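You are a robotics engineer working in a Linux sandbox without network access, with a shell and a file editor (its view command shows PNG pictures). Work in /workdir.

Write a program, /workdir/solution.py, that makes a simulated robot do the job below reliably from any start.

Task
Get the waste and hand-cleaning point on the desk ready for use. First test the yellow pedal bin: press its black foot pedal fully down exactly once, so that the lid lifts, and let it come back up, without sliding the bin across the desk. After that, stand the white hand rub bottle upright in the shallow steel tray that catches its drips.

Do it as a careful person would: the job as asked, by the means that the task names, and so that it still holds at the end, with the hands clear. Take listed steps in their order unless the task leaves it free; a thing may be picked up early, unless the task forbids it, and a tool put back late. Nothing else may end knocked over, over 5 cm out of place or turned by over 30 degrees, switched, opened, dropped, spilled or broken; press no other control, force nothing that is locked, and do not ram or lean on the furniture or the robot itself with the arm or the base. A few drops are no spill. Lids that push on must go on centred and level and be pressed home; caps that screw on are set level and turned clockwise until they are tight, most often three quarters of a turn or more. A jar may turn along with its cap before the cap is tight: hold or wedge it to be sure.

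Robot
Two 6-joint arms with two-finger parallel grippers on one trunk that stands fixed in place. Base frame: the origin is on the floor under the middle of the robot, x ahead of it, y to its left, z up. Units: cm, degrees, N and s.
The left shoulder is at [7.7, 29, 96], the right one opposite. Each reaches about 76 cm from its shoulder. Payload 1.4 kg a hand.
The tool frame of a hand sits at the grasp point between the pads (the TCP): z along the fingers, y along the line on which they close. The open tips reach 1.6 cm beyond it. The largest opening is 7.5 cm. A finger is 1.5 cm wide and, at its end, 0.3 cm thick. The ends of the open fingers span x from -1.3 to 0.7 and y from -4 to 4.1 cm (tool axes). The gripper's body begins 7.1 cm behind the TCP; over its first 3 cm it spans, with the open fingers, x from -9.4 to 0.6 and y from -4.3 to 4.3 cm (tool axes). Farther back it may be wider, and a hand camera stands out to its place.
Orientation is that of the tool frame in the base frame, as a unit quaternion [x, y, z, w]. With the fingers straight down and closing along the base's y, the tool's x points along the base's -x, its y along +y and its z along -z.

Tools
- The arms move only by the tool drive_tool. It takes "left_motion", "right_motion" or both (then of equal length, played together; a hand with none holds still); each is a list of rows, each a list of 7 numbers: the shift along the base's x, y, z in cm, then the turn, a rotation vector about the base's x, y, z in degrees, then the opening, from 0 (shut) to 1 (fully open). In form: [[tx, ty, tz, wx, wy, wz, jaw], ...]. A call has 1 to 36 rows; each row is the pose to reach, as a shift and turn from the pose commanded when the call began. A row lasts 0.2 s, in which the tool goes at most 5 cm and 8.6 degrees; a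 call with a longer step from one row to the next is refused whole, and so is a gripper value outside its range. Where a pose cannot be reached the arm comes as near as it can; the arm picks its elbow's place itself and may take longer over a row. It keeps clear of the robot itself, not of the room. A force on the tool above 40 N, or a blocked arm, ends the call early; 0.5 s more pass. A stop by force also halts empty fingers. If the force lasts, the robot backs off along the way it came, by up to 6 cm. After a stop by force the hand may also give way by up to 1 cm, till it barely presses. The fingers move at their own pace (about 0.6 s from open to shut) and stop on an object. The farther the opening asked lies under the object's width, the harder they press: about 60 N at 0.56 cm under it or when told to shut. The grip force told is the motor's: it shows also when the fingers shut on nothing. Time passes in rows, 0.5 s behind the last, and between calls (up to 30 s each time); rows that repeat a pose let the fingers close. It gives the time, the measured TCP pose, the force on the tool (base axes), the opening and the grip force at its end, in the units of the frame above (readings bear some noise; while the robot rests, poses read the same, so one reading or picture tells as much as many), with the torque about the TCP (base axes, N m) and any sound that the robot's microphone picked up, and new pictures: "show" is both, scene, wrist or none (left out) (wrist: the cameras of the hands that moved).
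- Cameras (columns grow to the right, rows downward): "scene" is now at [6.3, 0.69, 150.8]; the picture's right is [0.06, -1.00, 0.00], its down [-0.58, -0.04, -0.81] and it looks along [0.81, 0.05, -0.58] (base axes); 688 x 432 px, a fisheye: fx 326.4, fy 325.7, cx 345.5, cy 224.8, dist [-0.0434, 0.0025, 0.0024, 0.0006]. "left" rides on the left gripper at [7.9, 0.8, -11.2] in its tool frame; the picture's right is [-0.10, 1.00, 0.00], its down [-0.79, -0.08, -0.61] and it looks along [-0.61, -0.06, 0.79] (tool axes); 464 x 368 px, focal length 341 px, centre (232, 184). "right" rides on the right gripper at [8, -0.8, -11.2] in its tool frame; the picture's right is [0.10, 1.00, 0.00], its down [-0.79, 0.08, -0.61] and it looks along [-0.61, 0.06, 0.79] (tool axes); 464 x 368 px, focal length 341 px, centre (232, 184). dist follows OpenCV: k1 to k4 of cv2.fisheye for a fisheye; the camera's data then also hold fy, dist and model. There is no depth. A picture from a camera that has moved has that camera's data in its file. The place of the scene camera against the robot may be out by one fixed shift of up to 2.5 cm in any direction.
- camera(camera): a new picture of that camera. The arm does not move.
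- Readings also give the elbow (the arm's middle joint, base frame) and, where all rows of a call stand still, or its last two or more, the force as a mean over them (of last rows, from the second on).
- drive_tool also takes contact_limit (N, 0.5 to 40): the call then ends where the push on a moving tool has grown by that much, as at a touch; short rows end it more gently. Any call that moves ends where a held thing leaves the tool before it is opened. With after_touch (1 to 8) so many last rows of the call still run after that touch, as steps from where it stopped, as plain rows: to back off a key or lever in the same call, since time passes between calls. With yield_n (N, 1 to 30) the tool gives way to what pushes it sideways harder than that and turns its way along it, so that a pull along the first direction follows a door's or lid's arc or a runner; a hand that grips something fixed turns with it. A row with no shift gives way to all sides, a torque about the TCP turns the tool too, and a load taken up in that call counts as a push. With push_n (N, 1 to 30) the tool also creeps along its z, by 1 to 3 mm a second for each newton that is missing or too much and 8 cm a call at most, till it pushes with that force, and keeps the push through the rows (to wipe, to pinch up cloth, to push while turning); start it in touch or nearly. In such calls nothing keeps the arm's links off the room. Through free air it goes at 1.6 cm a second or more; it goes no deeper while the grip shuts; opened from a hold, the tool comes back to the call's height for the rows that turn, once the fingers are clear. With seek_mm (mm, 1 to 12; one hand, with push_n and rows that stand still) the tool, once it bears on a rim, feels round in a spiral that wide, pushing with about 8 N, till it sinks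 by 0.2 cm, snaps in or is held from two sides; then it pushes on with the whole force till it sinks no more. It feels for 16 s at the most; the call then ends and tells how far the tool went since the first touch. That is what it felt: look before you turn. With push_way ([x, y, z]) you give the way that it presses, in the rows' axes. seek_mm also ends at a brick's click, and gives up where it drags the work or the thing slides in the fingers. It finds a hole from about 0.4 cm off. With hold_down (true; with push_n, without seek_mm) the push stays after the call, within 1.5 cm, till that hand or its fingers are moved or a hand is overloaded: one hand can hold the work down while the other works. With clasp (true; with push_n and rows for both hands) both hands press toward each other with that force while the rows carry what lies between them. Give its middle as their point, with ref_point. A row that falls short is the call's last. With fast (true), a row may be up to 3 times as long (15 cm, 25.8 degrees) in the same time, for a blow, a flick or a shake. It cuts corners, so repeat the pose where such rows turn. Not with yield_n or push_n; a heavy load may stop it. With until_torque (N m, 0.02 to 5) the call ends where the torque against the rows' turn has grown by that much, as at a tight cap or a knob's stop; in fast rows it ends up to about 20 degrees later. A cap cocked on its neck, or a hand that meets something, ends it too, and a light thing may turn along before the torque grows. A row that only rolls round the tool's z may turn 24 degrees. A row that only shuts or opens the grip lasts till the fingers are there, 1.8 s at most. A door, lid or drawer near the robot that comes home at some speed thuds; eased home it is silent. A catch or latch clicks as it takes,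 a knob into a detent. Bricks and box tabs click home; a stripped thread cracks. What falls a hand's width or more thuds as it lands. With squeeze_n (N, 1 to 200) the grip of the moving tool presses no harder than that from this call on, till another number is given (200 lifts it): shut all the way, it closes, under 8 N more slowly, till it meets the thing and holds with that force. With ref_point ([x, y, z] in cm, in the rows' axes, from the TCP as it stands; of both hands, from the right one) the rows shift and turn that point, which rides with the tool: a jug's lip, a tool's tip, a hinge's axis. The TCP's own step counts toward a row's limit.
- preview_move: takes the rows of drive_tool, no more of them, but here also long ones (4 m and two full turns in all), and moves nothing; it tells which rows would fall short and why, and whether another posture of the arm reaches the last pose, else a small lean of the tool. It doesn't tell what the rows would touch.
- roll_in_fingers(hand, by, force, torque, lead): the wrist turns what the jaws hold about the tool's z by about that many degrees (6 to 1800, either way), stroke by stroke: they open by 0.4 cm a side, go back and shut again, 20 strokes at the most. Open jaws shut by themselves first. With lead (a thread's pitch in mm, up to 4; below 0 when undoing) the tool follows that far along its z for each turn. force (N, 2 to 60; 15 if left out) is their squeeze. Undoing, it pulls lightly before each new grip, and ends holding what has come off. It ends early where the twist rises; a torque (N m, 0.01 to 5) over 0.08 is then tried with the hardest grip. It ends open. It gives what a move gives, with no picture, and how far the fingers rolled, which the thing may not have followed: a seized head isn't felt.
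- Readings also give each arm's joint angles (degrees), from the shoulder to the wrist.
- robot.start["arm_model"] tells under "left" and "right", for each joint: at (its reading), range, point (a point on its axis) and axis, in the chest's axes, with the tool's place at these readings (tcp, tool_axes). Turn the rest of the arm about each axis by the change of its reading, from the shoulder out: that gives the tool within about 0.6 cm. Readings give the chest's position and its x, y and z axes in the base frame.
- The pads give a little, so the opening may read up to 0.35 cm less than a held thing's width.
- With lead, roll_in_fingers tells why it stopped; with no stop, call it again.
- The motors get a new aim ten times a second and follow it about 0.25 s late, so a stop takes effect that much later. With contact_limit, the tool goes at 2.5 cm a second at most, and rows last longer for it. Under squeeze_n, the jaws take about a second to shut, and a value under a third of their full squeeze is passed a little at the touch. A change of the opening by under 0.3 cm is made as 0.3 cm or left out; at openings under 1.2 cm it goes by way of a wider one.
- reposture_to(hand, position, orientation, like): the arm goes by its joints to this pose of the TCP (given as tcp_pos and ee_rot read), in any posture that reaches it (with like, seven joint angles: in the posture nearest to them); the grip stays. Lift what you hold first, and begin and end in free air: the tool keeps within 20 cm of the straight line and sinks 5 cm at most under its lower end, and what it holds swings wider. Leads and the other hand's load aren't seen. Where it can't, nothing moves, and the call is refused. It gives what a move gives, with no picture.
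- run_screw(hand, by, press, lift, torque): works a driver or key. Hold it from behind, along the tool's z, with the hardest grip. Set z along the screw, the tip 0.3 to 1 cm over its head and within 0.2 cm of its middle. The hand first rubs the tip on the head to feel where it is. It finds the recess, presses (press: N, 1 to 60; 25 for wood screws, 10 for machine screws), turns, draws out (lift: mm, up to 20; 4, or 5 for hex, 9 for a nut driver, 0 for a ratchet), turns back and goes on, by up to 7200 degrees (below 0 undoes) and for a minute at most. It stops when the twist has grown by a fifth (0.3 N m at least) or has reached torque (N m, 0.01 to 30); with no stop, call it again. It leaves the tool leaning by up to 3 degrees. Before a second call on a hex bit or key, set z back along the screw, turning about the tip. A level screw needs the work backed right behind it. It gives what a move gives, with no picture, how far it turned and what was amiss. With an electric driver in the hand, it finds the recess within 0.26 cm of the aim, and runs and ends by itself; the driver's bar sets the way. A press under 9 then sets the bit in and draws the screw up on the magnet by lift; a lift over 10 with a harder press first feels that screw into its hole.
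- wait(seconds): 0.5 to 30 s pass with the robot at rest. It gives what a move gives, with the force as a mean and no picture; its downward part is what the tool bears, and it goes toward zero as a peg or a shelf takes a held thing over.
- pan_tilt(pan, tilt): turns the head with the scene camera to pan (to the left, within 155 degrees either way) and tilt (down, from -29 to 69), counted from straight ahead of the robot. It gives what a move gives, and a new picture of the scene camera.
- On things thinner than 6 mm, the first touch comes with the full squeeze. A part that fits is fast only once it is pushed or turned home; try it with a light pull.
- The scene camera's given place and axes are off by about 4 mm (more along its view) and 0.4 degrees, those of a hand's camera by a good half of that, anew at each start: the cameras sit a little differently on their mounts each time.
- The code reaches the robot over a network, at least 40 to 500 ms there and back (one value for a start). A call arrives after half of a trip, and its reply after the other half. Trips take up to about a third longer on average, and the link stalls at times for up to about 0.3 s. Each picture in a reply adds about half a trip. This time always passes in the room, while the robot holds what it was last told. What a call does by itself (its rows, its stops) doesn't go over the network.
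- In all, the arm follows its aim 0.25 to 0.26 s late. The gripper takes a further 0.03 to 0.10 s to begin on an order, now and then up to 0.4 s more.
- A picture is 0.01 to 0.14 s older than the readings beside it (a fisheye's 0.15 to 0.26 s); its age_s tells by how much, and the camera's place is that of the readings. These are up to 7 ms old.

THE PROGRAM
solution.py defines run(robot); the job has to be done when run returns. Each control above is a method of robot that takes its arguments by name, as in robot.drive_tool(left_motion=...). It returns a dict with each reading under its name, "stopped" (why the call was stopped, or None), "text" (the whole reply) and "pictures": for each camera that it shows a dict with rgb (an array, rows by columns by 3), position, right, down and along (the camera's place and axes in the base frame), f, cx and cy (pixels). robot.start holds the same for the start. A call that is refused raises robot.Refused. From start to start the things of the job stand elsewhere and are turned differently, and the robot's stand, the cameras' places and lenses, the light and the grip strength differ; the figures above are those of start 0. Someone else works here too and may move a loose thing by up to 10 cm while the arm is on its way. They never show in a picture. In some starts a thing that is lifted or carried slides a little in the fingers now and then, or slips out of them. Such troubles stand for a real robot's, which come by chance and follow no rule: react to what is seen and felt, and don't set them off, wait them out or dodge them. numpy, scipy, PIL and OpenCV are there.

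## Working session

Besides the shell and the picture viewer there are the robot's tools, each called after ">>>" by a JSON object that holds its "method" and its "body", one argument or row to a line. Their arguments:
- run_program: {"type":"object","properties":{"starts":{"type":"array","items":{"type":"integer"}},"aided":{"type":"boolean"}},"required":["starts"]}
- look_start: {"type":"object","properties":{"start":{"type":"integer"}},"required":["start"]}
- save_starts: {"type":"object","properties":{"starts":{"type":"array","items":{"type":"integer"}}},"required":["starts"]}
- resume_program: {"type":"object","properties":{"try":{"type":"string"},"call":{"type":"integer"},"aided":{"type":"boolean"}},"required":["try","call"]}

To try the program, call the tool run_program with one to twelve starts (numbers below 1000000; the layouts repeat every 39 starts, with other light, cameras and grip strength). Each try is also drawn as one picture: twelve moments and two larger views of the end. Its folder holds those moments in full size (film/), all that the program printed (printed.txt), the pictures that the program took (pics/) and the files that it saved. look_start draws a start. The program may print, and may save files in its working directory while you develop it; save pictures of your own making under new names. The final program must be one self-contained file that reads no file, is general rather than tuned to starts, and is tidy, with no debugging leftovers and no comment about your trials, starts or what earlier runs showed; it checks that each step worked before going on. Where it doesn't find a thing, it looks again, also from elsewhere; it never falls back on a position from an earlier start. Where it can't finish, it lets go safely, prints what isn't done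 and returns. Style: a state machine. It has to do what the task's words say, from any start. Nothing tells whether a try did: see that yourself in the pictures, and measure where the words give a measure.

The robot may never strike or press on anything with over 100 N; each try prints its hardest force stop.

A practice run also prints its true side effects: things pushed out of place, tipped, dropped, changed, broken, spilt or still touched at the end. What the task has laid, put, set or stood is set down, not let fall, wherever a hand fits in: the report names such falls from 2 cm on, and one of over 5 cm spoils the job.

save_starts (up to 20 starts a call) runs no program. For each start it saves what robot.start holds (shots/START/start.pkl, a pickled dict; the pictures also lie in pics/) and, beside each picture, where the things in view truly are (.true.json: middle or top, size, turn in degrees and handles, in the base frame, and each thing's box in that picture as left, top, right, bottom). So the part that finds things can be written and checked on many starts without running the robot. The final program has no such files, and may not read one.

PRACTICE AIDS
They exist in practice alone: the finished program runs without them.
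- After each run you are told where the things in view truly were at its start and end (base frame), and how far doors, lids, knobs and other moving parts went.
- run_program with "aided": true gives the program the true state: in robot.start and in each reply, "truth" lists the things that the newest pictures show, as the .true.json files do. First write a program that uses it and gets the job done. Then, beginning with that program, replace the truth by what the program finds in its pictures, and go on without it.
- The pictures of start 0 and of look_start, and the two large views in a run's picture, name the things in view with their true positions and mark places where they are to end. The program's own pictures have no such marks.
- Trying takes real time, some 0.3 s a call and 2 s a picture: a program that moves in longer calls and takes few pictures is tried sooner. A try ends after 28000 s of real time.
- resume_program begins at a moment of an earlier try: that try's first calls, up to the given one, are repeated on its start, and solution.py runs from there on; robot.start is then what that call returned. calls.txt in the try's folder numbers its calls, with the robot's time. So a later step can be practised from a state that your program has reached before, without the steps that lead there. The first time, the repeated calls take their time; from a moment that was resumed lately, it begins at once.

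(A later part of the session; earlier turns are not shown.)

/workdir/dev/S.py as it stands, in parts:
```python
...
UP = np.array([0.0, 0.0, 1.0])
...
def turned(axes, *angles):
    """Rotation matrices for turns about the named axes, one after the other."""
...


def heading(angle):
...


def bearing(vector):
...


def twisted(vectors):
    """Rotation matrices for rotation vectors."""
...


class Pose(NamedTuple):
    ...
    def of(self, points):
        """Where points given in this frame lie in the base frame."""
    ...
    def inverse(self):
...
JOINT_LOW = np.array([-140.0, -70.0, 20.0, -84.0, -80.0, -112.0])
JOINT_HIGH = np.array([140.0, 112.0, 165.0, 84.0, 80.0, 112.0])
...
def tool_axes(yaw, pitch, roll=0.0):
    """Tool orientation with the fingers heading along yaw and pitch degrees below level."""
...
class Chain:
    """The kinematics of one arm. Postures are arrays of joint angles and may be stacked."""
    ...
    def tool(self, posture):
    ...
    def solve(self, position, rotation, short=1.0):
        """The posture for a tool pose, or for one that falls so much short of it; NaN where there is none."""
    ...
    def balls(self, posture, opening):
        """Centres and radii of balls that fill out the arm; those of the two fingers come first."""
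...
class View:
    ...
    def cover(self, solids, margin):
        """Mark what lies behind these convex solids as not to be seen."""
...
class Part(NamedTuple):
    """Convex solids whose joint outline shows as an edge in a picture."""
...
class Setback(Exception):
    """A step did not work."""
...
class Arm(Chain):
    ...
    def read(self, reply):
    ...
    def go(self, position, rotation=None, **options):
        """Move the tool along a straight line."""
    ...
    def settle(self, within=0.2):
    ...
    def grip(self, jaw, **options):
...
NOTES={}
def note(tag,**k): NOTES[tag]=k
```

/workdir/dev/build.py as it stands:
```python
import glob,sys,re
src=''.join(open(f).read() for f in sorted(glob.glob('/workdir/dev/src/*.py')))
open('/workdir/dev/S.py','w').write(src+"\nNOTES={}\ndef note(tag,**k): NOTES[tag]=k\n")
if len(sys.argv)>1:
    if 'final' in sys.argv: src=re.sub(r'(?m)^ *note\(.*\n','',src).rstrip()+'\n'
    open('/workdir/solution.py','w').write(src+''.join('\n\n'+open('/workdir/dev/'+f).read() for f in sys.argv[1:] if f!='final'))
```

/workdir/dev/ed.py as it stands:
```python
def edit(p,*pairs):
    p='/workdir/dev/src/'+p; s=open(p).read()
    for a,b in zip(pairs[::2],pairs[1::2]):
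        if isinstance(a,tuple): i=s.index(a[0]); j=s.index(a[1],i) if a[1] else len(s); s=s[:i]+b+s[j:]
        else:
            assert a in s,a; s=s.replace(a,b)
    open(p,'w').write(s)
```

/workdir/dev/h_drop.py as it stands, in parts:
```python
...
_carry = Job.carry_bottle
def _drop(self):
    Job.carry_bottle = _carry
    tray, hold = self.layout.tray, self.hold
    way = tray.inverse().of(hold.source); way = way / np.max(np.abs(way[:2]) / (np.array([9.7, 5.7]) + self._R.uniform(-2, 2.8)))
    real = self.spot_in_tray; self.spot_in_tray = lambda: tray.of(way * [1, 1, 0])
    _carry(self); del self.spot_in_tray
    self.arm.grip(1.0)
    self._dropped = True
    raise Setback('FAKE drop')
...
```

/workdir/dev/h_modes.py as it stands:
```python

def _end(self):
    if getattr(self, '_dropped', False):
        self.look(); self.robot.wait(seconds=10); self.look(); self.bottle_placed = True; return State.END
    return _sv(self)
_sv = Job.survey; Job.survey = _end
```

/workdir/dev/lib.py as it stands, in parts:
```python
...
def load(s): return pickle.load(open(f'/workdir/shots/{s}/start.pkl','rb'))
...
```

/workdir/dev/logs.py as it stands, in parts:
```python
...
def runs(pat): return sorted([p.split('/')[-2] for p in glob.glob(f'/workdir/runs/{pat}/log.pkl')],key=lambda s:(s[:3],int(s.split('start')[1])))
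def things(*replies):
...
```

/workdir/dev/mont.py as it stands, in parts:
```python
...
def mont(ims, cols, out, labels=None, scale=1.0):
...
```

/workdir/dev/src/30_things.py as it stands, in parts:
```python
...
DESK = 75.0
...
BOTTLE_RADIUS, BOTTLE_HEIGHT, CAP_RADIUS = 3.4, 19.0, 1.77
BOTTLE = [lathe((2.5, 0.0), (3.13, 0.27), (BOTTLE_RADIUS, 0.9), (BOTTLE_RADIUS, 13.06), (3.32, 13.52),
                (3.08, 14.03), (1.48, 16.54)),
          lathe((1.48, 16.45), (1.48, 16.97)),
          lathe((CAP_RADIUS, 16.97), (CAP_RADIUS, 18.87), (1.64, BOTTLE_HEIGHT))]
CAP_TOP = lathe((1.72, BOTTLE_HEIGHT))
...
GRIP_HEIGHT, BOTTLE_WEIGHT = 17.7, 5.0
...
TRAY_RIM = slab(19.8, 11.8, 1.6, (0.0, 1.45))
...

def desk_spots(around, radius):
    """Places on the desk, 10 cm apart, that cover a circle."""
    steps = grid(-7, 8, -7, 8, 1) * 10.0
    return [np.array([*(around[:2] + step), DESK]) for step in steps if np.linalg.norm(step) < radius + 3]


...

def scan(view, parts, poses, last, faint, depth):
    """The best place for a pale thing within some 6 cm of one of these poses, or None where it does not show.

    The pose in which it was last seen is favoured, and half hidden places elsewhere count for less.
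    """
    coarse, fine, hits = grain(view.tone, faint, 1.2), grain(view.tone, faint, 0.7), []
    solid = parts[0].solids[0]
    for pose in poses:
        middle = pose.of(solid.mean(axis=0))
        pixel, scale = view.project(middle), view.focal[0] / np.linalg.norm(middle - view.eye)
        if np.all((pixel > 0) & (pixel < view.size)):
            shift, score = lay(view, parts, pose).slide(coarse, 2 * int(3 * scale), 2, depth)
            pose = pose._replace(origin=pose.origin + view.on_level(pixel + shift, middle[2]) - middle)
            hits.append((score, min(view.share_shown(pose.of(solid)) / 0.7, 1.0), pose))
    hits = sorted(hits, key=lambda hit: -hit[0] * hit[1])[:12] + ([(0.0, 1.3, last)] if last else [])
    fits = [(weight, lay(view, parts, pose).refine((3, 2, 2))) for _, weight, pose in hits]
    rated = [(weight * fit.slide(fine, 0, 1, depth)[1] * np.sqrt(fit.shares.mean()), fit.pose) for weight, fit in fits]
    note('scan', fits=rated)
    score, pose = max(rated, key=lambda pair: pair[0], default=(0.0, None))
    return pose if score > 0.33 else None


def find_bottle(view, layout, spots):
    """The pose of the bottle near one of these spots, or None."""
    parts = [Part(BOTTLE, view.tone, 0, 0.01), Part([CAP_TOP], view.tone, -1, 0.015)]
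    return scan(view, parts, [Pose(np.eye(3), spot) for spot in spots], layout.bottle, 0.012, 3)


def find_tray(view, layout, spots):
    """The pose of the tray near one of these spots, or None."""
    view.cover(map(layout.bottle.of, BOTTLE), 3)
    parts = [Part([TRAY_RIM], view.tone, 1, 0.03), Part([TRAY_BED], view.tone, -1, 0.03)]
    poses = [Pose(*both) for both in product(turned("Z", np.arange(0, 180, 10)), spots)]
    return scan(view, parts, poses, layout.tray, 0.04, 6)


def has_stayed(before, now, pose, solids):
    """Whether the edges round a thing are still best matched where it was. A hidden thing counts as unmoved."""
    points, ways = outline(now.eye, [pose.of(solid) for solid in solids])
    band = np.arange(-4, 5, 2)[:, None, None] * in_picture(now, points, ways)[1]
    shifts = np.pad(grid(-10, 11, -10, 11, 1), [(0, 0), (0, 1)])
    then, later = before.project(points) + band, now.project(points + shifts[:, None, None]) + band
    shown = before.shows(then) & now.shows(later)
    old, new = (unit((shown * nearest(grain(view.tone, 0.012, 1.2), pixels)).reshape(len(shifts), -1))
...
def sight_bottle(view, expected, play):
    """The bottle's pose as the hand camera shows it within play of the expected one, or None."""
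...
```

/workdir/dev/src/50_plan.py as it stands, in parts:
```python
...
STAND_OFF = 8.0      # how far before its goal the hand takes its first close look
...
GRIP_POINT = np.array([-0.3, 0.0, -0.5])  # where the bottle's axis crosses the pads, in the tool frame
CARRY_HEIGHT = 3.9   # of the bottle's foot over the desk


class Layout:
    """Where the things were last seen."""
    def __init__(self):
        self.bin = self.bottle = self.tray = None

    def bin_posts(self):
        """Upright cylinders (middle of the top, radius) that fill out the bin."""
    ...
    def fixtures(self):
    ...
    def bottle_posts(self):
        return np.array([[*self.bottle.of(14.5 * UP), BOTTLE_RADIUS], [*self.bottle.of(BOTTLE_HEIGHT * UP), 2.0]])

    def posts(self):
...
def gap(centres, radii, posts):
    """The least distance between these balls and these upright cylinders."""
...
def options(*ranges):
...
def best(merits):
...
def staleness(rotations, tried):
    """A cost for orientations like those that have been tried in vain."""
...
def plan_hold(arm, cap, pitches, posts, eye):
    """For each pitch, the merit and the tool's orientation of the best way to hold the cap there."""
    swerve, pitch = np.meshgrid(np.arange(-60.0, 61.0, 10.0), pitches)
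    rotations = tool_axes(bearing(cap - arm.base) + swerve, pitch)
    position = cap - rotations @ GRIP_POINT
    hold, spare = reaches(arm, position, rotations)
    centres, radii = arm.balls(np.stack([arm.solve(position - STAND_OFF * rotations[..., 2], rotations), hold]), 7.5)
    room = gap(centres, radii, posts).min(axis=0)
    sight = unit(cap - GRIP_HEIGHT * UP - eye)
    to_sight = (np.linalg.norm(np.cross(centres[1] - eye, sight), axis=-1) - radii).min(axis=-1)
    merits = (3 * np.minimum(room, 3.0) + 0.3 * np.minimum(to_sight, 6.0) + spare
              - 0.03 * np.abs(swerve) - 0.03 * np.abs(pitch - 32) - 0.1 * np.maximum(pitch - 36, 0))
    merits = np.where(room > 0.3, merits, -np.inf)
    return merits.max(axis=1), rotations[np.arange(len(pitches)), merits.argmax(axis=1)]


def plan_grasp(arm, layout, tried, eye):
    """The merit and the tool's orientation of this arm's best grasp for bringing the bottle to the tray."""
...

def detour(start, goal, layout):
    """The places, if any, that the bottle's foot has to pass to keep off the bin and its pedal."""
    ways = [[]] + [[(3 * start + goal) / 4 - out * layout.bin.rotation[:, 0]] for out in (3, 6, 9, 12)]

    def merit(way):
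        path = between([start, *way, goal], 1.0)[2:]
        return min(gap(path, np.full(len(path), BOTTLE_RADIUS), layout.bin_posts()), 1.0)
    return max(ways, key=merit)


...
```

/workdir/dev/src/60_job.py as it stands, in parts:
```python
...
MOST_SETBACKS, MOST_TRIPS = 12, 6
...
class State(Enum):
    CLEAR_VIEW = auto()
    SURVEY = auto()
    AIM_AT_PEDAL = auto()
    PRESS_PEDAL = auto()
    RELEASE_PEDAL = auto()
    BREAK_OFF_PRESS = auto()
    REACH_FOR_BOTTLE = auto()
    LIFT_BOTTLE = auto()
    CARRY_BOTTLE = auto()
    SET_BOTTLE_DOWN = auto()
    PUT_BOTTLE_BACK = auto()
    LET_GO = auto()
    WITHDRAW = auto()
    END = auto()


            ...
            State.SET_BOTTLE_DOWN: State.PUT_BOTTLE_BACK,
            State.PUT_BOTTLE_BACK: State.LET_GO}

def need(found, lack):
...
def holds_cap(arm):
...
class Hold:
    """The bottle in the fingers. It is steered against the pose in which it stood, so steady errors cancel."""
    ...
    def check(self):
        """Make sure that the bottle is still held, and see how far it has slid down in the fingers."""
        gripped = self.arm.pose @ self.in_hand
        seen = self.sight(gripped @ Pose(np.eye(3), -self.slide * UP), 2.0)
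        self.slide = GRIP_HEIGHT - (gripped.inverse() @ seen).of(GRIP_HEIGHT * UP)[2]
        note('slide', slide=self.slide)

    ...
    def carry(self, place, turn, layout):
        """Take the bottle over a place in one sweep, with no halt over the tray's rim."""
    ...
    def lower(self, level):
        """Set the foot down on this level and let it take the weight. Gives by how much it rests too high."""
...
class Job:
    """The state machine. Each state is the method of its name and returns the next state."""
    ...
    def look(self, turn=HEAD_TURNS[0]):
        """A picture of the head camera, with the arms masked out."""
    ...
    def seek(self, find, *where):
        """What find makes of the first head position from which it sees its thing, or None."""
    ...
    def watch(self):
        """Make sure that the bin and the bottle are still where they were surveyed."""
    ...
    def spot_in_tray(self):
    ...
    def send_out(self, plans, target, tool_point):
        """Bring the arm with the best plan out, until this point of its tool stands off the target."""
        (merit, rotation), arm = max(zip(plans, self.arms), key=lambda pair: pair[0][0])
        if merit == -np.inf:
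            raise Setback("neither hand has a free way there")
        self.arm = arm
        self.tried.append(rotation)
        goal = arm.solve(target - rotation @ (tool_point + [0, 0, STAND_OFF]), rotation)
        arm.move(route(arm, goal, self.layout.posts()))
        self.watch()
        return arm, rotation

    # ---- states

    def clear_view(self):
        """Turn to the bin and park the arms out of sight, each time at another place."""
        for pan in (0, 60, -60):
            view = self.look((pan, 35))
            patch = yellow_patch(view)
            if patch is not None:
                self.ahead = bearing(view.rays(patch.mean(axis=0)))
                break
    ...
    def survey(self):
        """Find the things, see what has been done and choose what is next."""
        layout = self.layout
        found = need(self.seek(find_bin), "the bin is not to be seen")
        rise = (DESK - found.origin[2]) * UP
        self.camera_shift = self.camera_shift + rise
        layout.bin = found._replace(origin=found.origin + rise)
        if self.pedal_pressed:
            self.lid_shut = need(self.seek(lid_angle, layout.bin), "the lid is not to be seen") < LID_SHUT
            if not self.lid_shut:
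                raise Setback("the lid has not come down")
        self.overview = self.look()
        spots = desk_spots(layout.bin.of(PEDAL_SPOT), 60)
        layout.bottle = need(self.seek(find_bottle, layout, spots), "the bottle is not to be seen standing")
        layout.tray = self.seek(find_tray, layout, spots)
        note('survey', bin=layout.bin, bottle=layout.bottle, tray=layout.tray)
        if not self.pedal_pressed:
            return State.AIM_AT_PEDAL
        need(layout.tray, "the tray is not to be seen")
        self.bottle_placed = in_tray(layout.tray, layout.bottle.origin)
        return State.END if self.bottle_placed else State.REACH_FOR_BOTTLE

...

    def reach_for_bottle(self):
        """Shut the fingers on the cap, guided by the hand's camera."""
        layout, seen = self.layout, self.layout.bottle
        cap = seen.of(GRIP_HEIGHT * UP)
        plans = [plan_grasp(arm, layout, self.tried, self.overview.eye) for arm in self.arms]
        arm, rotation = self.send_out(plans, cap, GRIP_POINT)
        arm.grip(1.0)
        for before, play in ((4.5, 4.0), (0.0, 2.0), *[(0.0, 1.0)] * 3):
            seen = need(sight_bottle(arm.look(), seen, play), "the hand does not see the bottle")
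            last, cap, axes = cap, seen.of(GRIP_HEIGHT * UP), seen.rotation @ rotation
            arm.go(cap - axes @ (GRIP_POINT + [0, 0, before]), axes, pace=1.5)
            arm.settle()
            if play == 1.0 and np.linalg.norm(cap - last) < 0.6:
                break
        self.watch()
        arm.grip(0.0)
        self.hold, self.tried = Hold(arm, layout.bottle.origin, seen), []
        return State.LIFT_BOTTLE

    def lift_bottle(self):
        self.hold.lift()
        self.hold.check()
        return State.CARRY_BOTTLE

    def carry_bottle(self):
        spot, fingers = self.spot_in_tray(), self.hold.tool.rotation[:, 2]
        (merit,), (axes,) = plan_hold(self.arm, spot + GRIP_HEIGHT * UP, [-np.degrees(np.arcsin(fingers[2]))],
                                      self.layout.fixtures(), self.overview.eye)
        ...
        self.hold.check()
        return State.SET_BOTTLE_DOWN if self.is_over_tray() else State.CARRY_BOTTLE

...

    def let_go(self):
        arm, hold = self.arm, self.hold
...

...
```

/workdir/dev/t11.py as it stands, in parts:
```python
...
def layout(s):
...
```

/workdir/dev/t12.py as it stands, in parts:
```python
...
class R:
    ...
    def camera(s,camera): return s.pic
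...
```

View /workdir/view/z.png

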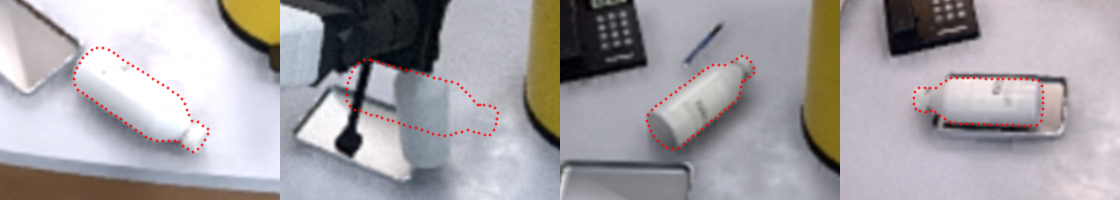

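```bash
cd /workdir/dev; cat > /tmp/e.py <<'E'
import sys; sys.path.insert(0,'/workdir/dev')
from ed import edit
edit('50_plan.py',
'''        return np.array([[*self.bottle.of(14.5 * UP), BOTTLE_RADIUS], [*self.bottle.of(BOTTLE_HEIGHT * UP), 2.0]])
''',
'''        if has_fallen(self.bottle):
            return np.array([[*self.bottle.of(along * UP) + BOTTLE_RADIUS * UP, 4.0] for along in (3, 9, 15)])
        return np.array([[*self.bottle.of(14.5 * UP), BOTTLE_RADIUS], [*self.bottle.of(BOTTLE_HEIGHT * UP), 2.0]])
''',
'''CARRY_HEIGHT = 3.9   # of the bottle's foot over the desk
''',
'''CARRY_HEIGHT = 3.9   # of the bottle's foot over the desk
WIDE, NARROW = 7.5, 5.4  # openings for the cap of a standing bottle and of a fallen one
''',
'''def detour(start''',
'''def plan_raising(arm, layout, tried):
    """The merit of this arm's best way to stand the fallen bottle up, the grasp, and the bottle's poses on the way."""
    lying, posts = layout.bottle, layout.fixtures()
    around, pitch, swerve, along = options(range(-60, 61, 10), range(-8, 65, 8), range(-60, 61, 20), (0, 5, 10, 15))
    grasps = tool_axes(around, pitch)
    upright = turned("Z", bearing(lying.origin - arm.base) + swerve - around)
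    twist = Rotation.from_matrix(upright @ lying.rotation.T).as_rotvec(degrees=True)
    shares = np.linspace(0, 1, 7)
    axes = np.array([twisted(share * twist) for share in shares]) @ lying.rotation
    feet = lying.of(np.outer(shares, along)[..., None] * UP)
    feet[..., 2] = DESK + CARRY_HEIGHT * shares[:, None] ** 3 + BOTTLE_RADIUS * np.linalg.norm(axes[..., :2, 2], axis=-1)
    rotations = axes @ grasps
    positions = feet + GRIP_HEIGHT * axes[..., 2]
    postures = arm.solve(np.concatenate([positions[:1] - STAND_OFF * rotations[:1, ..., 2], positions]),
                         np.concatenate([rotations[:1], rotations]), -0.5)
    able = np.flatnonzero(np.isfinite(postures).all(axis=(0, 2)) & (np.diff(axes[..., 2, 2], axis=0) > 0).all(axis=0))
    centres, radii = arm.balls(postures[:, able], NARROW)
    hand = np.linalg.norm(centres[1] - lying.of(GRIP_HEIGHT * UP), axis=-1) > 5.0
    room = np.full(len(along), np.nan)
    room[able] = np.minimum(gap(np.where(hand[..., None], centres, 999), radii, posts),
                            gap(feet[:, able, None] + [[3], [9], [15]] * axes[:, able, None, :, 2], np.full(3, 1.0), posts[1:])).min(axis=0)
    merits = (3 * np.minimum(room, 2.5) - 0.06 * np.abs(around) - 0.02 * np.abs(pitch - 20) - 0.1 * along
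              - 0.02 * np.linalg.norm(twist, axis=1) - staleness(rotations[0], tried))
    merit, k = best(np.where(room > 0.3, merits, np.nan))
    note('raise plan ' + arm.side, merit=merit, way=(around[k], pitch[k], swerve[k], along[k]), room=room[k], able=len(able), twist=np.linalg.norm(twist[k]))
    return merit, rotations[0, k], [Pose(*both) for both in zip(axes[:, k], feet[:, k])]


def detour(start''')
edit('30_things.py',
'''def desk_spots(''',
'''def has_fallen(bottle):
    return bottle.rotation[2, 2] < 0.5


def desk_spots(''')
E
python3 /tmp/e.py; python3 build.py; cat > t33.py <<'E'
from vis import *; from logs import *; import S,time,sys
true={'7':(52.5,10.7,-120),'35':(73.9,10.5,-39),'5':(62.2,-38.9,43),'16':(55.6,4.3,-103)}
for run,b,tr,p,sc,am,cp in pickle.load(open('lying.pkl','rb')):
    n=run[9:]
    if n in('3','19','8'): continue
    if n in true: x,y,h=true[n]; p=Pose(turned('ZY',h,90),np.array([x,y,78.4])-9.5*heading(h))
    l=Layout(); l.bin,l.tray,l.bottle=b,tr,p; o=[n.rjust(2),p.of(17.7*UP)[:2].round(),round(bearing(p.rotation[:,2]))]; t=time.time()
    for side in('left','right'):
        m=plan_raising(Chain({'arm_model':am,'chest position':cp},side),l,[])[0]; N=S.NOTES['raise plan '+side]
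        o+=['|',side[0],N['able']]+(['%.1f'%m,np.array(N['way']),'room %.1f tw %.0f'%(N['room'],N['twist'])] if m>-99 else [])
    print(*o,'%.1fs'%(time.time()-t))
E
python3 t33.py
```

```text
Traceback (most recent call last):
  File "/workdir/dev/t33.py", line 9, in <module>
    m=plan_raising(Chain({'arm_model':am,'chest position':cp},side),l,[])[0]; N=S.NOTES['raise plan '+side]
      ~~~~~~~~~~~~^^^^^^^^^^^^^^^^^^^^^^^^^^^^^^^^^^^^^^^^^^^^^^^^^^^^^^^
  File "/workdir/dev/S.py", line 934, in plan_raising
    gap(feet[:, able, None] + [[3], [9], [15]] * axes[:, able, None, :, 2], np.full(3, 1.0), posts[1:])).min(axis=0)
        ~~~~~~~~~~~~~~~~~~~~^~~~~~~~~~~~~~~~~~~~~~~~~~~~~~~~~~~~~~~~~~~~~~
ValueError: operands could not be broadcast together with shapes (7,0,1,3) (0,7,3,3) 
```

```bash
cd /workdir/dev; cat > /tmp/e.py <<'E'
import sys; sys.path.insert(0,'/workdir/dev')
from ed import edit
edit('50_plan.py',
('    room[able] = np.minimum(', '    merits = (3 * np.minimum(room, 2.5)'),
'''    room[able] = np.minimum(gap(np.where(hand[..., None], centres, 999), radii, posts).min(axis=0),
                            gap(feet[-1, able, None], np.array([BOTTLE_RADIUS]), layout.bin_posts()))
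''')
E
python3 /tmp/e.py; python3 build.py; python3 t33.py
```

```text
 0 [75. -0.] -77 | l 0 | r 0 0.1s
 2 [ 46. -11.] -141 | l 714 4.2 [ 20.  16. -40.   0.] room 3.7 tw 101 | r 0 0.3s
 5 [ 68. -33.] 43 | l 0 | r 94 -1.6 [-40.  -8.  20.   0.] room 1.1 tw 90 0.1s
 7 [48.  4.] -120 | l 1164 5.3 [  0.   8. -60.   0.] room 5.3 tw 99 | r 0 0.3s
13 [ 51. -15.] -132 | l 363 3.5 [ 30.   0. -60.   0.] room 3.3 tw 91 | r 0 0.1s
16 [54. -4.] -103 | l 452 3.9 [ 20.  -8. -40.   0.] room 2.6 tw 93 | r 76 -4.8 [ 60.  24. -20.   0.] room 0.3 tw 106 0.1s
24 [ 65. -19.] -90 | l 0 | r 582 2.6 [ 40.  -8. -60.   0.] room 2.5 tw 91 0.2s
26 [45.  2.] -130 | l 1302 5.4 [  0.  16. -60.   0.] room 5.1 tw 102 | r 0 0.3s
29 [64. 27.] 63 | l 479 3.6 [-20.   0.  60.   0.] room 2.3 tw 90 | r 0 0.1s
35 [80.  5.] -39 | l 0 | r 0 0.0s
```

```bash
cd /workdir/dev; cat > /tmp/e.py <<'E'
import sys; sys.path.insert(0,'/workdir/dev')
from ed import edit
edit('30_things.py',
'def scan(view, parts, poses, last, faint, depth):', 'def scan(view, parts, poses, last, faint, depth, shortlist=12, least=0.33):',
'[:12] + ([(0.0, 1.3, last)]', '[:shortlist] + ([(0.0, 1.3, last)]',
'return pose if score > 0.33 else None', 'return pose if score > least else None',
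('def find_bottle(', 'def find_tray('),
'''def find_bottle(view, layout, spots):
    """The pose of the bottle, standing near one of these spots, or None."""
    parts = [Part(BOTTLE, view.tone, 0, 0.01), Part([CAP_TOP], view.tone, -1, 0.015)]
    last = layout.bottle if layout.bottle and not has_fallen(layout.bottle) else None
    return scan(view, parts, [Pose(np.eye(3), spot) for spot in spots], last, 0.012, 3)


def find_fallen_bottle(view, layout):
    """The pose of the bottle, lying near where it last was, or None."""
    parts = [Part(BOTTLE, view.tone, 0, 0.01)]
    spots = desk_spots(layout.bottle.origin, 20) if layout.bottle else []
    poses = [Pose(axes, spot + BOTTLE_RADIUS * UP) for axes in turned("ZY", range(0, 360, 6), 90) for spot in spots]
    anywhere = scan(view, parts, poses, None, 0.012, 3, shortlist=40, least=0.4)
    if anywhere is None or layout.tray is None:
        return anywhere
    # The tray's long sides look like the bottle's, so a find beside the tray counts for more.
    view.cover([layout.tray.of(TRAY_RIM)], 3)
    return scan(view, parts, poses, None, 0.012, 3, shortlist=40, least=0.4) or anywhere


''')
edit('50_plan.py',
'''        self.bin = self.bottle = self.tray = None
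''','''        self.bin = self.bottle = self.tray = None
        self.home = None  # where the bottle stood at first
''',
'''WIDE, NARROW = 7.5, 5.4  # openings for the cap of a standing bottle and of a fallen one
''','''FULL_OPENING = 7.5
LOW_OPENING, LOW_GRIP_POINT = 5.4, np.array([-0.3, 0.0, 0.0])  # these keep the fingers off the desk at a fallen bottle
''',
'rotations), hold]), 7.5)', 'rotations), hold]),\n                               FULL_OPENING)',
('def plan_raising(', 'def detour('),
'''def plan_raising(arm, layout, tried):
    """The merit and the tool's orientation of this arm's best grasp on the fallen bottle, and the bottle's way up."""
    lying, shares = layout.bottle, np.linspace(0, 1, 7)[:, None]
    around, pitch, swerve, along = options(range(-60, 61, 10), range(-8, 65, 8), range(-60, 61, 20), (0, 5, 10))
    upright = turned("Z", bearing(lying.origin - arm.base) + swerve - around)
    twist = Rotation.from_matrix(upright @ lying.rotation.T).as_rotvec(degrees=True)
    axes = np.array([twisted(share * twist) for share in shares]) @ lying.rotation
    feet = lying.of((shares * along)[..., None] * UP)
    feet[..., 2] = DESK + CARRY_HEIGHT * shares ** 3 + BOTTLE_RADIUS * np.linalg.norm(axes[..., :2, 2], axis=-1)
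    rotations = axes @ tool_axes(around, pitch)
    positions = feet + GRIP_HEIGHT * axes[..., 2] - rotations @ LOW_GRIP_POINT
    postures = np.stack([arm.solve(positions[0] - STAND_OFF * rotations[0, ..., 2], rotations[0]),
                         *arm.solve(positions, rotations, -0.5)])
    to_limits = np.minimum(postures - JOINT_LOW, JOINT_HIGH - postures).min(axis=(0, 2))
    able = np.isfinite(to_limits) & np.all(np.diff(axes[..., 2, 2], axis=0) > 0, axis=0)
    centres, radii = arm.balls(postures[:, able], LOW_OPENING)
    hand = np.linalg.norm(centres[1] - lying.of(GRIP_HEIGHT * UP), axis=-1) > 5.0
    room = np.minimum(gap(feet[-1, :, None], np.array([BOTTLE_RADIUS]), layout.bin_posts()), 2.5)
    room[able] = np.minimum(room[able], gap(np.where(hand[..., None], centres, 999), radii, layout.fixtures()).min(axis=0))
    merits = (3 * room + 0.3 * np.minimum(to_limits, 12) - 0.06 * np.abs(around) - 0.02 * np.abs(pitch - 20)
              - 0.1 * along - 0.02 * np.linalg.norm(twist, axis=1) - staleness(rotations[0], tried))
    merit, k = best(np.where(able & (room > 0.3), merits, np.nan))
    note('raise plan ' + arm.side, merit=merit, way=(around[k], pitch[k], swerve[k], along[k]), room=room[k], able=able.sum(), twist=np.linalg.norm(twist[k]))
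    return merit, rotations[0, k], [Pose(*both) for both in zip(axes[:, k], feet[:, k])]


''')
edit('60_job.py',
'''    PUT_BOTTLE_BACK = auto()
''','''    PUT_BOTTLE_BACK = auto()
    RAISE_FALLEN_BOTTLE = auto()
    STAND_BOTTLE_AT_HOME = auto()
''',
'''            State.PUT_BOTTLE_BACK: State.LET_GO}''','''            State.STAND_BOTTLE_AT_HOME: State.PUT_BOTTLE_BACK,
            State.PUT_BOTTLE_BACK: State.LET_GO}''',
'''        (merit, rotation), arm = max(''','''        (merit, rotation, *_), arm = max(''',
'''    # ---- states
''','''    def take_cap(self, plans, opening, tool_point):
        """Shut a hand's fingers on the cap, guided by its camera. Gives the bottle's pose as that camera saw it."""
        surveyed = seen = self.layout.bottle
        cap = seen.of(GRIP_HEIGHT * UP)
        arm, rotation = self.send_out(plans, cap, tool_point)
        arm.grip(opening / FULL_OPENING)
        for before, play in ((4.5, 4.0), (0.0, 2.0), *[(0.0, 1.0)] * 3):
            seen = need(sight_bottle(arm.look(), seen, play), "the hand does not see the bottle")
            last, cap, axes = cap, seen.of(GRIP_HEIGHT * UP), seen.rotation @ surveyed.rotation.T @ rotation
            arm.go(cap - axes @ (tool_point + [0, 0, before]), axes, pace=1.5)
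            arm.settle()
            if play == 1.0 and np.linalg.norm(cap - last) < 0.6:
                break
        self.watch()
        arm.grip(0.0)
        if not holds_cap(arm):
            raise Setback("the fingers have missed the cap")
        return seen

    def carry_to(self, spot):
        fingers = self.hold.tool.rotation[:, 2]
        (merit,), (axes,) = plan_hold(self.arm, spot + GRIP_HEIGHT * UP, [-np.degrees(np.arcsin(fingers[2]))],
                                      self.layout.fixtures(), self.overview.eye)
        if merit == -np.inf or self.hold.trips >= MOST_TRIPS:
            raise Setback("the bottle does not get there with this grasp")
        self.hold.carry(spot, bearing(axes[:, 2]) - bearing(fingers), self.layout)
        self.hold.check()

    # ---- states
''',
'''        layout.bottle = need(self.seek(find_bottle, layout, spots), "the bottle is not to be seen standing")
''','''        found = self.seek(find_bottle, layout, spots) or self.seek(find_fallen_bottle, layout)
        layout.bottle = need(found, "the bottle is not to be seen")
        note('bottle', bottle=found)
        if has_fallen(found):
            return State.RAISE_FALLEN_BOTTLE
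        layout.home = layout.home or found
''',
('    def reach_for_bottle(self):', '    def lift_bottle('),
'''    def reach_for_bottle(self):
        plans = [plan_grasp(arm, self.layout, self.tried, self.overview.eye) for arm in self.arms]
        seen = self.take_cap(plans, FULL_OPENING, GRIP_POINT)
        self.hold, self.tried = Hold(self.arm, self.layout.bottle.origin, seen), []
        return State.LIFT_BOTTLE

''',
('    def carry_bottle(self):', '        return State.SET_BOTTLE_DOWN if'),
'''    def carry_bottle(self):
        self.carry_to(self.spot_in_tray())
''',
'''    def let_go(self):''',
'''    def raise_fallen_bottle(self):
        """Take the bottle by its cap and swing it upright about its foot."""
        plans = [plan_raising(arm, self.layout, self.tried) for arm in self.arms]
        seen = self.take_cap(plans, LOW_OPENING, LOW_GRIP_POINT)
        arm, (lying, *way) = self.arm, plans[self.arms.index(self.arm)][2]
        as_read = Pose(np.eye(3), seen.of(GRIP_HEIGHT * UP) - lying.of(GRIP_HEIGHT * UP))
        # The second pass makes up for what the bottle has turned in the fingers.
        for poses in (way, way[-1:]):
            grasp = seen.inverse() @ arm.pose
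            for pose in poses:
                rotation, position = as_read @ pose @ grasp
                arm.go(position, rotation, push=BOTTLE_WEIGHT * max(pose.rotation[2, 2], 0.5) * UP, pace=1.5)
            arm.settle(0.4)
            seen = need(sight_bottle(arm.look(), arm.pose @ grasp.inverse(), 3.0), "the hand does not see the bottle")
        self.hold, self.tried = Hold(arm, way[-1].origin, seen), []
        return State.STAND_BOTTLE_AT_HOME

    def stand_bottle_at_home(self):
        """This grasp is not exact enough for the tray, so the bottle first goes back to where it stood."""
        self.carry_to(self.layout.home.origin)
        self.hold.lower(DESK)
        return State.LET_GO

    def let_go(self):''')
E
python3 /tmp/e.py; python3 build.py; python3 t33.py
python3 - <<'E'
s=open('/workdir/dev/h_drop.py').read()
s=s.replace("    Job.carry_bottle = _carry\n","").replace("    _carry(self); del self.spot_in_tray\n","    try: _carry(self)\n    finally: del self.spot_in_tray\n    Job.carry_bottle = _carry\n")
open('/workdir/dev/h_drop.py','w').write(s)
E
echo "MOST_SETBACKS = 3" > h_modes.py; python3 build.py h_log.py h_modes.py h_drop.py
```

```text
 0 [75. -0.] -77 | l 0 | r 0 0.0s
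 2 [ 46. -11.] -141 | l 543 7.9 [ 20.  16. -60.   0.] room 2.5 tw 94 | r 0 0.2s
 5 [ 68. -33.] 43 | l 0 | r 67 0.3 [-40.  -8.  40.  10.] room 0.9 tw 92 0.1s
 7 [48.  4.] -120 | l 902 8.5 [ 10.  24. -60.   0.] room 2.5 tw 96 | r 0 0.3s
13 [ 51. -15.] -132 | l 279 7.0 [ 30.   0. -40.   0.] room 2.5 tw 95 | r 0 0.1s
16 [54. -4.] -103 | l 347 7.2 [ 30.   8. -40.   0.] room 2.5 tw 91 | r 40 -4.5 [ 60.  24. -20.   0.] room 0.4 tw 106 0.1s
24 [ 65. -19.] -90 | l 0 | r 438 5.9 [ 40.  -8. -40.   0.] room 2.4 tw 95 0.1s
26 [45.  2.] -130 | l 1021 8.7 [  0.  16. -60.   0.] room 2.5 tw 102 | r 0 0.2s
29 [64. 27.] 63 | l 363 7.1 [-20.   0.  40.   0.] room 2.3 tw 92 | r 0 0.1s
35 [80.  5.] -39 | l 0 | r 0 0.0s
```

>>> {"method": "run_program", "body": {
  "starts": [13,24],
  "aided": true
}}

```text
start 13: the program ran to its end; ended at 230 s after 122 calls; force stops 0; side effects: none; picture: runs/036_start13/film.png
truly, at the start (base frame, cm): soiled waste bin pedal middle [55.4, -24.6, 78.9], turned to -0.0 degrees (shut 0.0, open 6.0); hand rub bottle middle [64.4, -7.0, 84.5], turned 168.0 degrees; instrument tray top [65.8, 13.2, 75.3], turned 122.0 degrees; instrument tray middle [65.8, 13.2, 75.9], turned 122.0 degrees
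truly, at the end (base frame, cm): soiled waste bin pedal middle [55.4, -24.6, 78.9], turned to -0.0 degrees (shut 0.0, open 6.0); hand rub bottle middle [66.1, 13.4, 84.9], turned -122.0 degrees; instrument tray top [65.8, 13.2, 75.3], turned 122.0 degrees
truly, parts that move: soiled waste bin pedal turns from 0 (shut) to 6 (open) degrees: -0 at the start, -0 to -0 on the way, -0 at the end; soiled waste bin lid turns from 0 (shut) to 94 (open) degrees: -0 at the start, -0 to -0 on the way, -0 at the end
CARRY_BOTTLE: FAKE drop

start 24: the program ran to its end; ended at 191 s after 113 calls; force stops 0; side effects: none; picture: runs/036_start24/film.png
truly, at the start (base frame, cm): soiled waste bin pedal middle [64.4, -26.4, 78.9], turned to -0.0 degrees (shut 0.0, open 6.0); hand rub bottle middle [61.5, -12.8, 84.5], turned 35.0 degrees; instrument tray top [67.5, 11.2, 75.3], turned 177.0 degrees
truly, at the end (base frame, cm): soiled waste bin pedal middle [64.4, -26.4, 78.9], turned to -0.0 degrees (shut 0.0, open 6.0); hand rub bottle middle [68.0, 11.6, 84.9], turned 152.0 degrees; instrument tray top [67.5, 11.2, 75.3], turned 177.0 degrees
truly, parts that move: soiled waste bin pedal turns from 0 (shut) to 6 (open) degrees: -0 at the start, -0 to -0 on the way, -0 at the end; soiled waste bin lid turns from 0 (shut) to 94 (open) degrees: -0 at the start, -0 to -0 on the way, -0 at the end
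CARRY_BOTTLE: FAKE drop
```

```bash
cd /workdir/dev; cat > t34.py <<'E'
from vis import *; from logs import *; import sys
ims=[]
for run in runs(sys.argv[1]):
    L=log(run); on=False; o=[run[9:]+':']; pics=[]
    for n,k,r in L:
        if n=='note' and k=='state':
            if r['state']=='RAISE_FALLEN_BOTTLE': on=True; o.append('R')
            if r['state'] in('REACH_FOR_BOTTLE',): on=False
        if not on: continue
        if n=='camera':
            b=things(r).get('bottle'); pic=r['pictures'][k['camera']]
        if n=='note' and k.startswith('raise plan') and r['merit']>-99: o.append('%s%s'%(k[11],[int(x) for x in r['way']]))
        if n=='note' and k=='cap':
            o.append('%.1f/%.1f|%s'%(r['score'],r['shares'][0],'%d,%.1f'%(b['tilt'],b['centre'][2]-84.5) if b and b['tilt']<85 else '%.1f'%np.linalg.norm(r['values'][:3])))
            im=pic['rgb'][...,::-1].copy()
            for u in r['trace'][0]: cv2.circle(im,(int(u[0]),int(u[1])),1,(0,0,255),-1)
            pics.append(im)
        if n=='note' and k=='touchdown': o.append('td%.1f'%r['high'])
        if n=='drive_tool' and r.get('heard'): o.append(r['heard'])
    print(*o); ims+=[pics[i] for i in np.linspace(0,len(pics)-1,6).round().astype(int)] if pics else []
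if ims: mont(ims,6,'../view/z.png',scale=.45)
E
python3 t34.py '036*'
```

```text
13: R l[30, 8, -40, 0] 0.5/1.0|0.2 0.5/1.0|0.3 0.5/0.9|0.2 0.6/1.0|4,4.5 0.6/1.0|4,4.5 0.7/1.0|4,4.5 0.6/0.9|4,4.6 td-0.7
24: R r[30, 8, -40, 0] 0.5/1.0|1.3 0.5/0.9|0.3 0.6/0.9|0.2 0.5/0.9|1,3.2 0.4/0.9|1,3.2 0.5/0.9|1,3.2 0.4/0.6|2,3.5 td2.9
```

View /workdir/view/z.png

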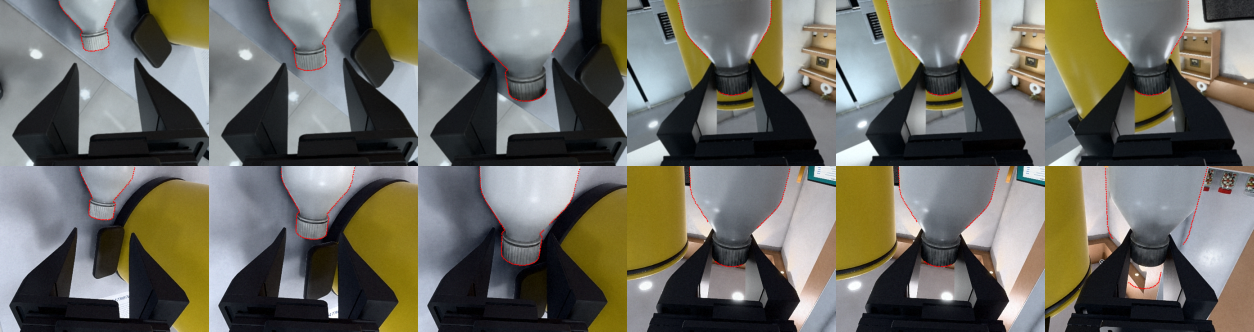

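```bash
cd /workdir/dev; cat > /tmp/e.py <<'E'
import sys; sys.path.insert(0,'/workdir/dev')
from ed import edit
edit('60_job.py','self.slide = GRIP_HEIGHT - (gripped.inverse() @ seen).of(GRIP_HEIGHT * UP)[2]','self.slide = max(GRIP_HEIGHT - (gripped.inverse() @ seen).of(GRIP_HEIGHT * UP)[2], 0.0)')
E
python3 /tmp/e.py; python3 build.py h_log.py h_modes.py h_drop.py
```

```text
(no output)
```

>>> {"method": "run_program", "body": {
  "starts": [2,5,7,8,26,29,11,17],
  "aided": true
}}

```text
start 2: the program ran to its end; ended at 140 s after 70 calls; force stops 0; side effects: counter rub tipped; counter rub on the floor; counter rub was dropped, not set down; picture: runs/037_start2/film.png
truly, at the start (base frame, cm): soiled waste bin pedal middle [70.4, -14.6, 78.9], turned to -0.0 degrees (shut 0.0, open 6.0); hand rub bottle middle [60.9, -3.3, 84.5], turned 56.0 degrees; instrument tray top [61.8, 14.2, 75.3], turned 143.0 degrees; instrument tray middle [61.8, 14.2, 75.9], turned 143.0 degrees
truly, at the end (base frame, cm): soiled waste bin pedal middle [70.4, -14.6, 78.9], turned to -0.0 degrees (shut 0.0, open 6.0); hand rub bottle middle [49.7, -52.6, 3.4], turned 133.0 degrees; instrument tray top [61.8, 14.2, 75.3], turned 143.0 degrees
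truly, parts that move: soiled waste bin pedal turns from 0 (shut) to 6 (open) degrees: -0 at the start, -0 to -0 on the way, -0 at the end; soiled waste bin lid turns from 0 (shut) to 94 (open) degrees: -0 at the start, -0 to -0 on the way, -0 at the end
CARRY_BOTTLE: FAKE drop
SURVEY: the bottle is not to be seen
SURVEY: the bottle is not to be seen
SURVEY: the bottle is not to be seen
Not done: the bottle was not seen standing in the tray.

start 5: the program ran to its end; ended at 108 s after 62 calls; force stops 0; side effects: counter rub tipped; counter rub was dropped, not set down; hand rub bottle was let fall 8 cm into its place; picture: runs/037_start5/film.png
truly, at the start (base frame, cm): soiled waste bin pedal middle [37.3, -68.6, 78.9], turned to -0.0 degrees (shut 0.0, open 6.0); hand rub bottle middle [38.7, -54.7, 84.5], turned -48.0 degrees; instrument tray top [61.2, -42.4, 75.3], turned -137.0 degrees; soiled waste bin middle [47.5, -79.6, 92.2], turned -137.0 degrees; treatment plan sheet middle [15.1, -91.7, 75.0], its own corners [[-3.1, -90.8, 75.0], [8.3, -108.5, 75.1], [33.3, -92.5, 75.1], [22.0, -74.8, 75.0]], 100% lying open; soiled waste bin lid middle [47.4, -79.5, 111.3], turned to -0.0 degrees (shut 0.0, open 94.0)
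truly, at the end (base frame, cm): soiled waste bin pedal middle [37.3, -68.6, 78.9], turned to -0.0 degrees (shut 0.0, open 6.0); hand rub bottle middle [64.9, -41.3, 78.8], turned -55.0 degrees; instrument tray top [61.4, -41.9, 75.3], turned -137.0 degrees
truly, parts that move: soiled waste bin pedal turns from 0 (shut) to 6 (open) degrees: -0 at the start, -0 to -0 on the way, -0 at the end; soiled waste bin lid turns from 0 (shut) to 94 (open) degrees: -0 at the start, -0 to -0 on the way, -0 at the end; desk phone zero key slides from 0 (shut) to 2 (open) mm: -0 at the start, -0 to -0 on the way, -0 at the end; desk phone nine key slides from 0 (shut) to 2 (open) mm: -0 at the start, -0 to -0 on the way, -0 at the end
CARRY_BOTTLE: FAKE drop
RAISE_FALLEN_BOTTLE: the right arm does not reach far enough
RAISE_FALLEN_BOTTLE: neither hand has a free way there
RAISE_FALLEN_BOTTLE: neither hand has a free way there
Not done: the bottle was not seen standing in the tray.

start 7: the program ran to its end; ended at 202 s after 118 calls; force stops 0; side effects: none; picture: runs/037_start7/film.png
truly, at the start (base frame, cm): soiled waste bin pedal middle [63.1, -9.9, 78.9], turned to -0.0 degrees (shut 0.0, open 6.0); hand rub bottle middle [52.8, 7.6, 84.5], turned 85.0 degrees; instrument tray middle [61.8, 32.1, 75.9], turned -121.0 degrees
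truly, at the end (base frame, cm): soiled waste bin pedal middle [63.1, -9.9, 78.9], turned to -0.0 degrees (shut 0.0, open 6.0); hand rub bottle middle [62.6, 32.2, 84.9], turned -149.0 degrees; instrument tray top [61.8, 32.1, 75.3], turned -121.0 degrees
truly, parts that move: soiled waste bin pedal turns from 0 (shut) to 6 (open) degrees: -0 at the start, -0 to -0 on the way, -0 at the end; soiled waste bin lid turns from 0 (shut) to 94 (open) degrees: -0 at the start, -0 to -0 on the way, -0 at the end; wall spot switch turns from -9 (shut) to 9 (open) degrees: 9 at the start, 9 to 9 on the way, 9 at the end
CARRY_BOTTLE: FAKE drop

start 8: the program ran to its end; ended at 164 s after 111 calls; force stops 0; side effects: none; picture: runs/037_start8/film.png
truly, at the start (base frame, cm): soiled waste bin pedal middle [60.3, 36.6, 78.9], turned to -0.0 degrees (shut 0.0, open 6.0); hand rub bottle middle [37.9, 38.6, 84.5], turned 79.0 degrees; instrument tray middle [44.5, 60.1, 75.9], turned -81.0 degrees
truly, at the end (base frame, cm): soiled waste bin pedal middle [60.3, 36.6, 78.9], turned to -0.0 degrees (shut 0.0, open 6.0); hand rub bottle middle [45.1, 60.0, 84.9], turned -168.0 degrees; instrument tray top [44.5, 60.1, 75.3], turned -81.0 degrees
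truly, parts that move: soiled waste bin pedal turns from 0 (shut) to 6 (open) degrees: -0 at the start, -0 to -0 on the way, -0 at the end; soiled waste bin lid turns from 0 (shut) to 94 (open) degrees: -0 at the start, -0 to -0 on the way, -0 at the end
CARRY_BOTTLE: FAKE drop

start 26: the program ran to its end; ended at 211 s after 113 calls; force stops 0; side effects: none; picture: runs/037_start26/film.png
truly, at the start (base frame, cm): soiled waste bin pedal middle [60.3, -9.2, 78.9], turned to -0.0 degrees (shut 0.0, open 6.0); hand rub bottle middle [50.5, 15.8, 84.5], turned -7.0 degrees; instrument tray top [71.4, 17.3, 75.3], turned 147.0 degrees; instrument tray middle [71.4, 17.3, 75.9], turned 147.0 degrees
truly, at the end (base frame, cm): soiled waste bin pedal middle [60.3, -9.2, 78.9], turned to -0.0 degrees (shut 0.0, open 6.0); hand rub bottle middle [72.0, 17.2, 84.9], turned 110.0 degrees; instrument tray top [71.4, 17.3, 75.3], turned 147.0 degrees
truly, parts that move: soiled waste bin pedal turns from 0 (shut) to 6 (open) degrees: -0 at the start, -0 to -0 on the way, -0 at the end; soiled waste bin lid turns from 0 (shut) to 94 (open) degrees: -0 at the start, -0 to -0 on the way, -0 at the end
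CARRY_BOTTLE: FAKE drop

start 29: the program ran to its end; ended at 215 s after 144 calls; force stops 0; side effects: none; picture: runs/037_start29/film.png
truly, at the start (base frame, cm): soiled waste bin pedal middle [50.5, -19.2, 78.9], turned to -0.0 degrees (shut 0.0, open 6.0); hand rub bottle middle [50.2, 0.3, 84.5], turned 137.0 degrees; instrument tray top [58.3, 17.4, 75.3], turned -117.0 degrees; instrument tray middle [58.3, 17.4, 75.9], turned -117.0 degrees
truly, at the end (base frame, cm): soiled waste bin pedal middle [50.5, -19.2, 78.9], turned to -0.0 degrees (shut 0.0, open 6.0); hand rub bottle middle [58.4, 17.5, 84.9], turned 92.0 degrees
truly, parts that move: soiled waste bin pedal turns from 0 (shut) to 6 (open) degrees: -0 at the start, -0 to -0 on the way, -0 at the end; soiled waste bin lid turns from 0 (shut) to 94 (open) degrees: -0 at the start, -0 to -0 on the way, -0 at the end; desk phone zero key slides from 0 (shut) to 2 (open) mm: -0 at the start, -0 to -0 on the way, -0 at the end; desk phone nine key slides from 0 (shut) to 2 (open) mm: -0 at the start, -0 to -0 on the way, -0 at the end
LIFT_BOTTLE: the left arm stopped: stopped in row 5 (left hand): the held thing left the tool; the commanded pose is now the measured one
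CARRY_BOTTLE: FAKE drop

start 11: the program ran to its end; ended at 210 s after 136 calls; force stops 0; side effects: none; picture: runs/037_start11/film.png
truly, at the start (base frame, cm): soiled waste bin pedal middle [68.0, -18.7, 78.9], turned to -0.0 degrees (shut 0.0, open 6.0); hand rub bottle middle [63.7, -8.0, 84.5], turned 3.0 degrees; instrument tray top [64.3, 17.0, 75.3], turned 56.0 degrees; instrument tray middle [64.3, 17.0, 75.9], turned 56.0 degrees
truly, at the end (base frame, cm): soiled waste bin pedal middle [68.0, -18.7, 78.9], turned to -0.0 degrees (shut 0.0, open 6.0); hand rub bottle middle [64.4, 17.3, 84.9], turned 139.0 degrees; instrument tray top [64.3, 17.0, 75.3], turned 56.0 degrees
truly, parts that move: soiled waste bin pedal turns from 0 (shut) to 6 (open) degrees: -0 at the start, -0 to -0 on the way, -0 at the end; soiled waste bin lid turns from 0 (shut) to 94 (open) degrees: -0 at the start, -0 to -0 on the way, -0 at the end; desk phone zero key slides from 0 (shut) to 2 (open) mm: -0 at the start, -0 to -0 on the way, -0 at the end; desk phone nine key slides from 0 (shut) to 2 (open) mm: -0 at the start, -0 to -0 on the way, -0 at the end
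CARRY_BOTTLE: FAKE drop
STAND_BOTTLE_AT_HOME: the right arm stopped: stopped in row 5 (right hand): the held thing left the tool; the commanded pose is now the measured one
CARRY_BOTTLE: the left arm stopped: stopped in row 4 (left hand): the held thing left the tool; the commanded pose is now the measured one

start 17: the program ran to its end; ended at 183 s after 114 calls; force stops 0; side effects: none; picture: runs/037_start17/film.png
truly, at the start (base frame, cm): soiled waste bin pedal middle [56.3, -13.3, 78.9], turned to -0.0 degrees (shut 0.0, open 6.0); hand rub bottle middle [54.7, 4.4, 84.5], turned 10.0 degrees; instrument tray top [60.4, 17.3, 75.3], turned -8.0 degrees; instrument tray middle [60.4, 17.3, 75.9], turned -8.0 degrees
truly, at the end (base frame, cm): soiled waste bin pedal middle [56.3, -13.3, 78.9], turned to -0.0 degrees (shut 0.0, open 6.0); hand rub bottle middle [60.7, 17.7, 84.9], turned 93.0 degrees; instrument tray top [60.4, 17.4, 75.3], turned -8.0 degrees
truly, parts that move: soiled waste bin pedal turns from 0 (shut) to 6 (open) degrees: -0 at the start, -0 to -0 on the way, -0 at the end; soiled waste bin lid turns from 0 (shut) to 94 (open) degrees: -0 at the start, -0 to -0 on the way, -0 at the end
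CARRY_BOTTLE: FAKE drop
```

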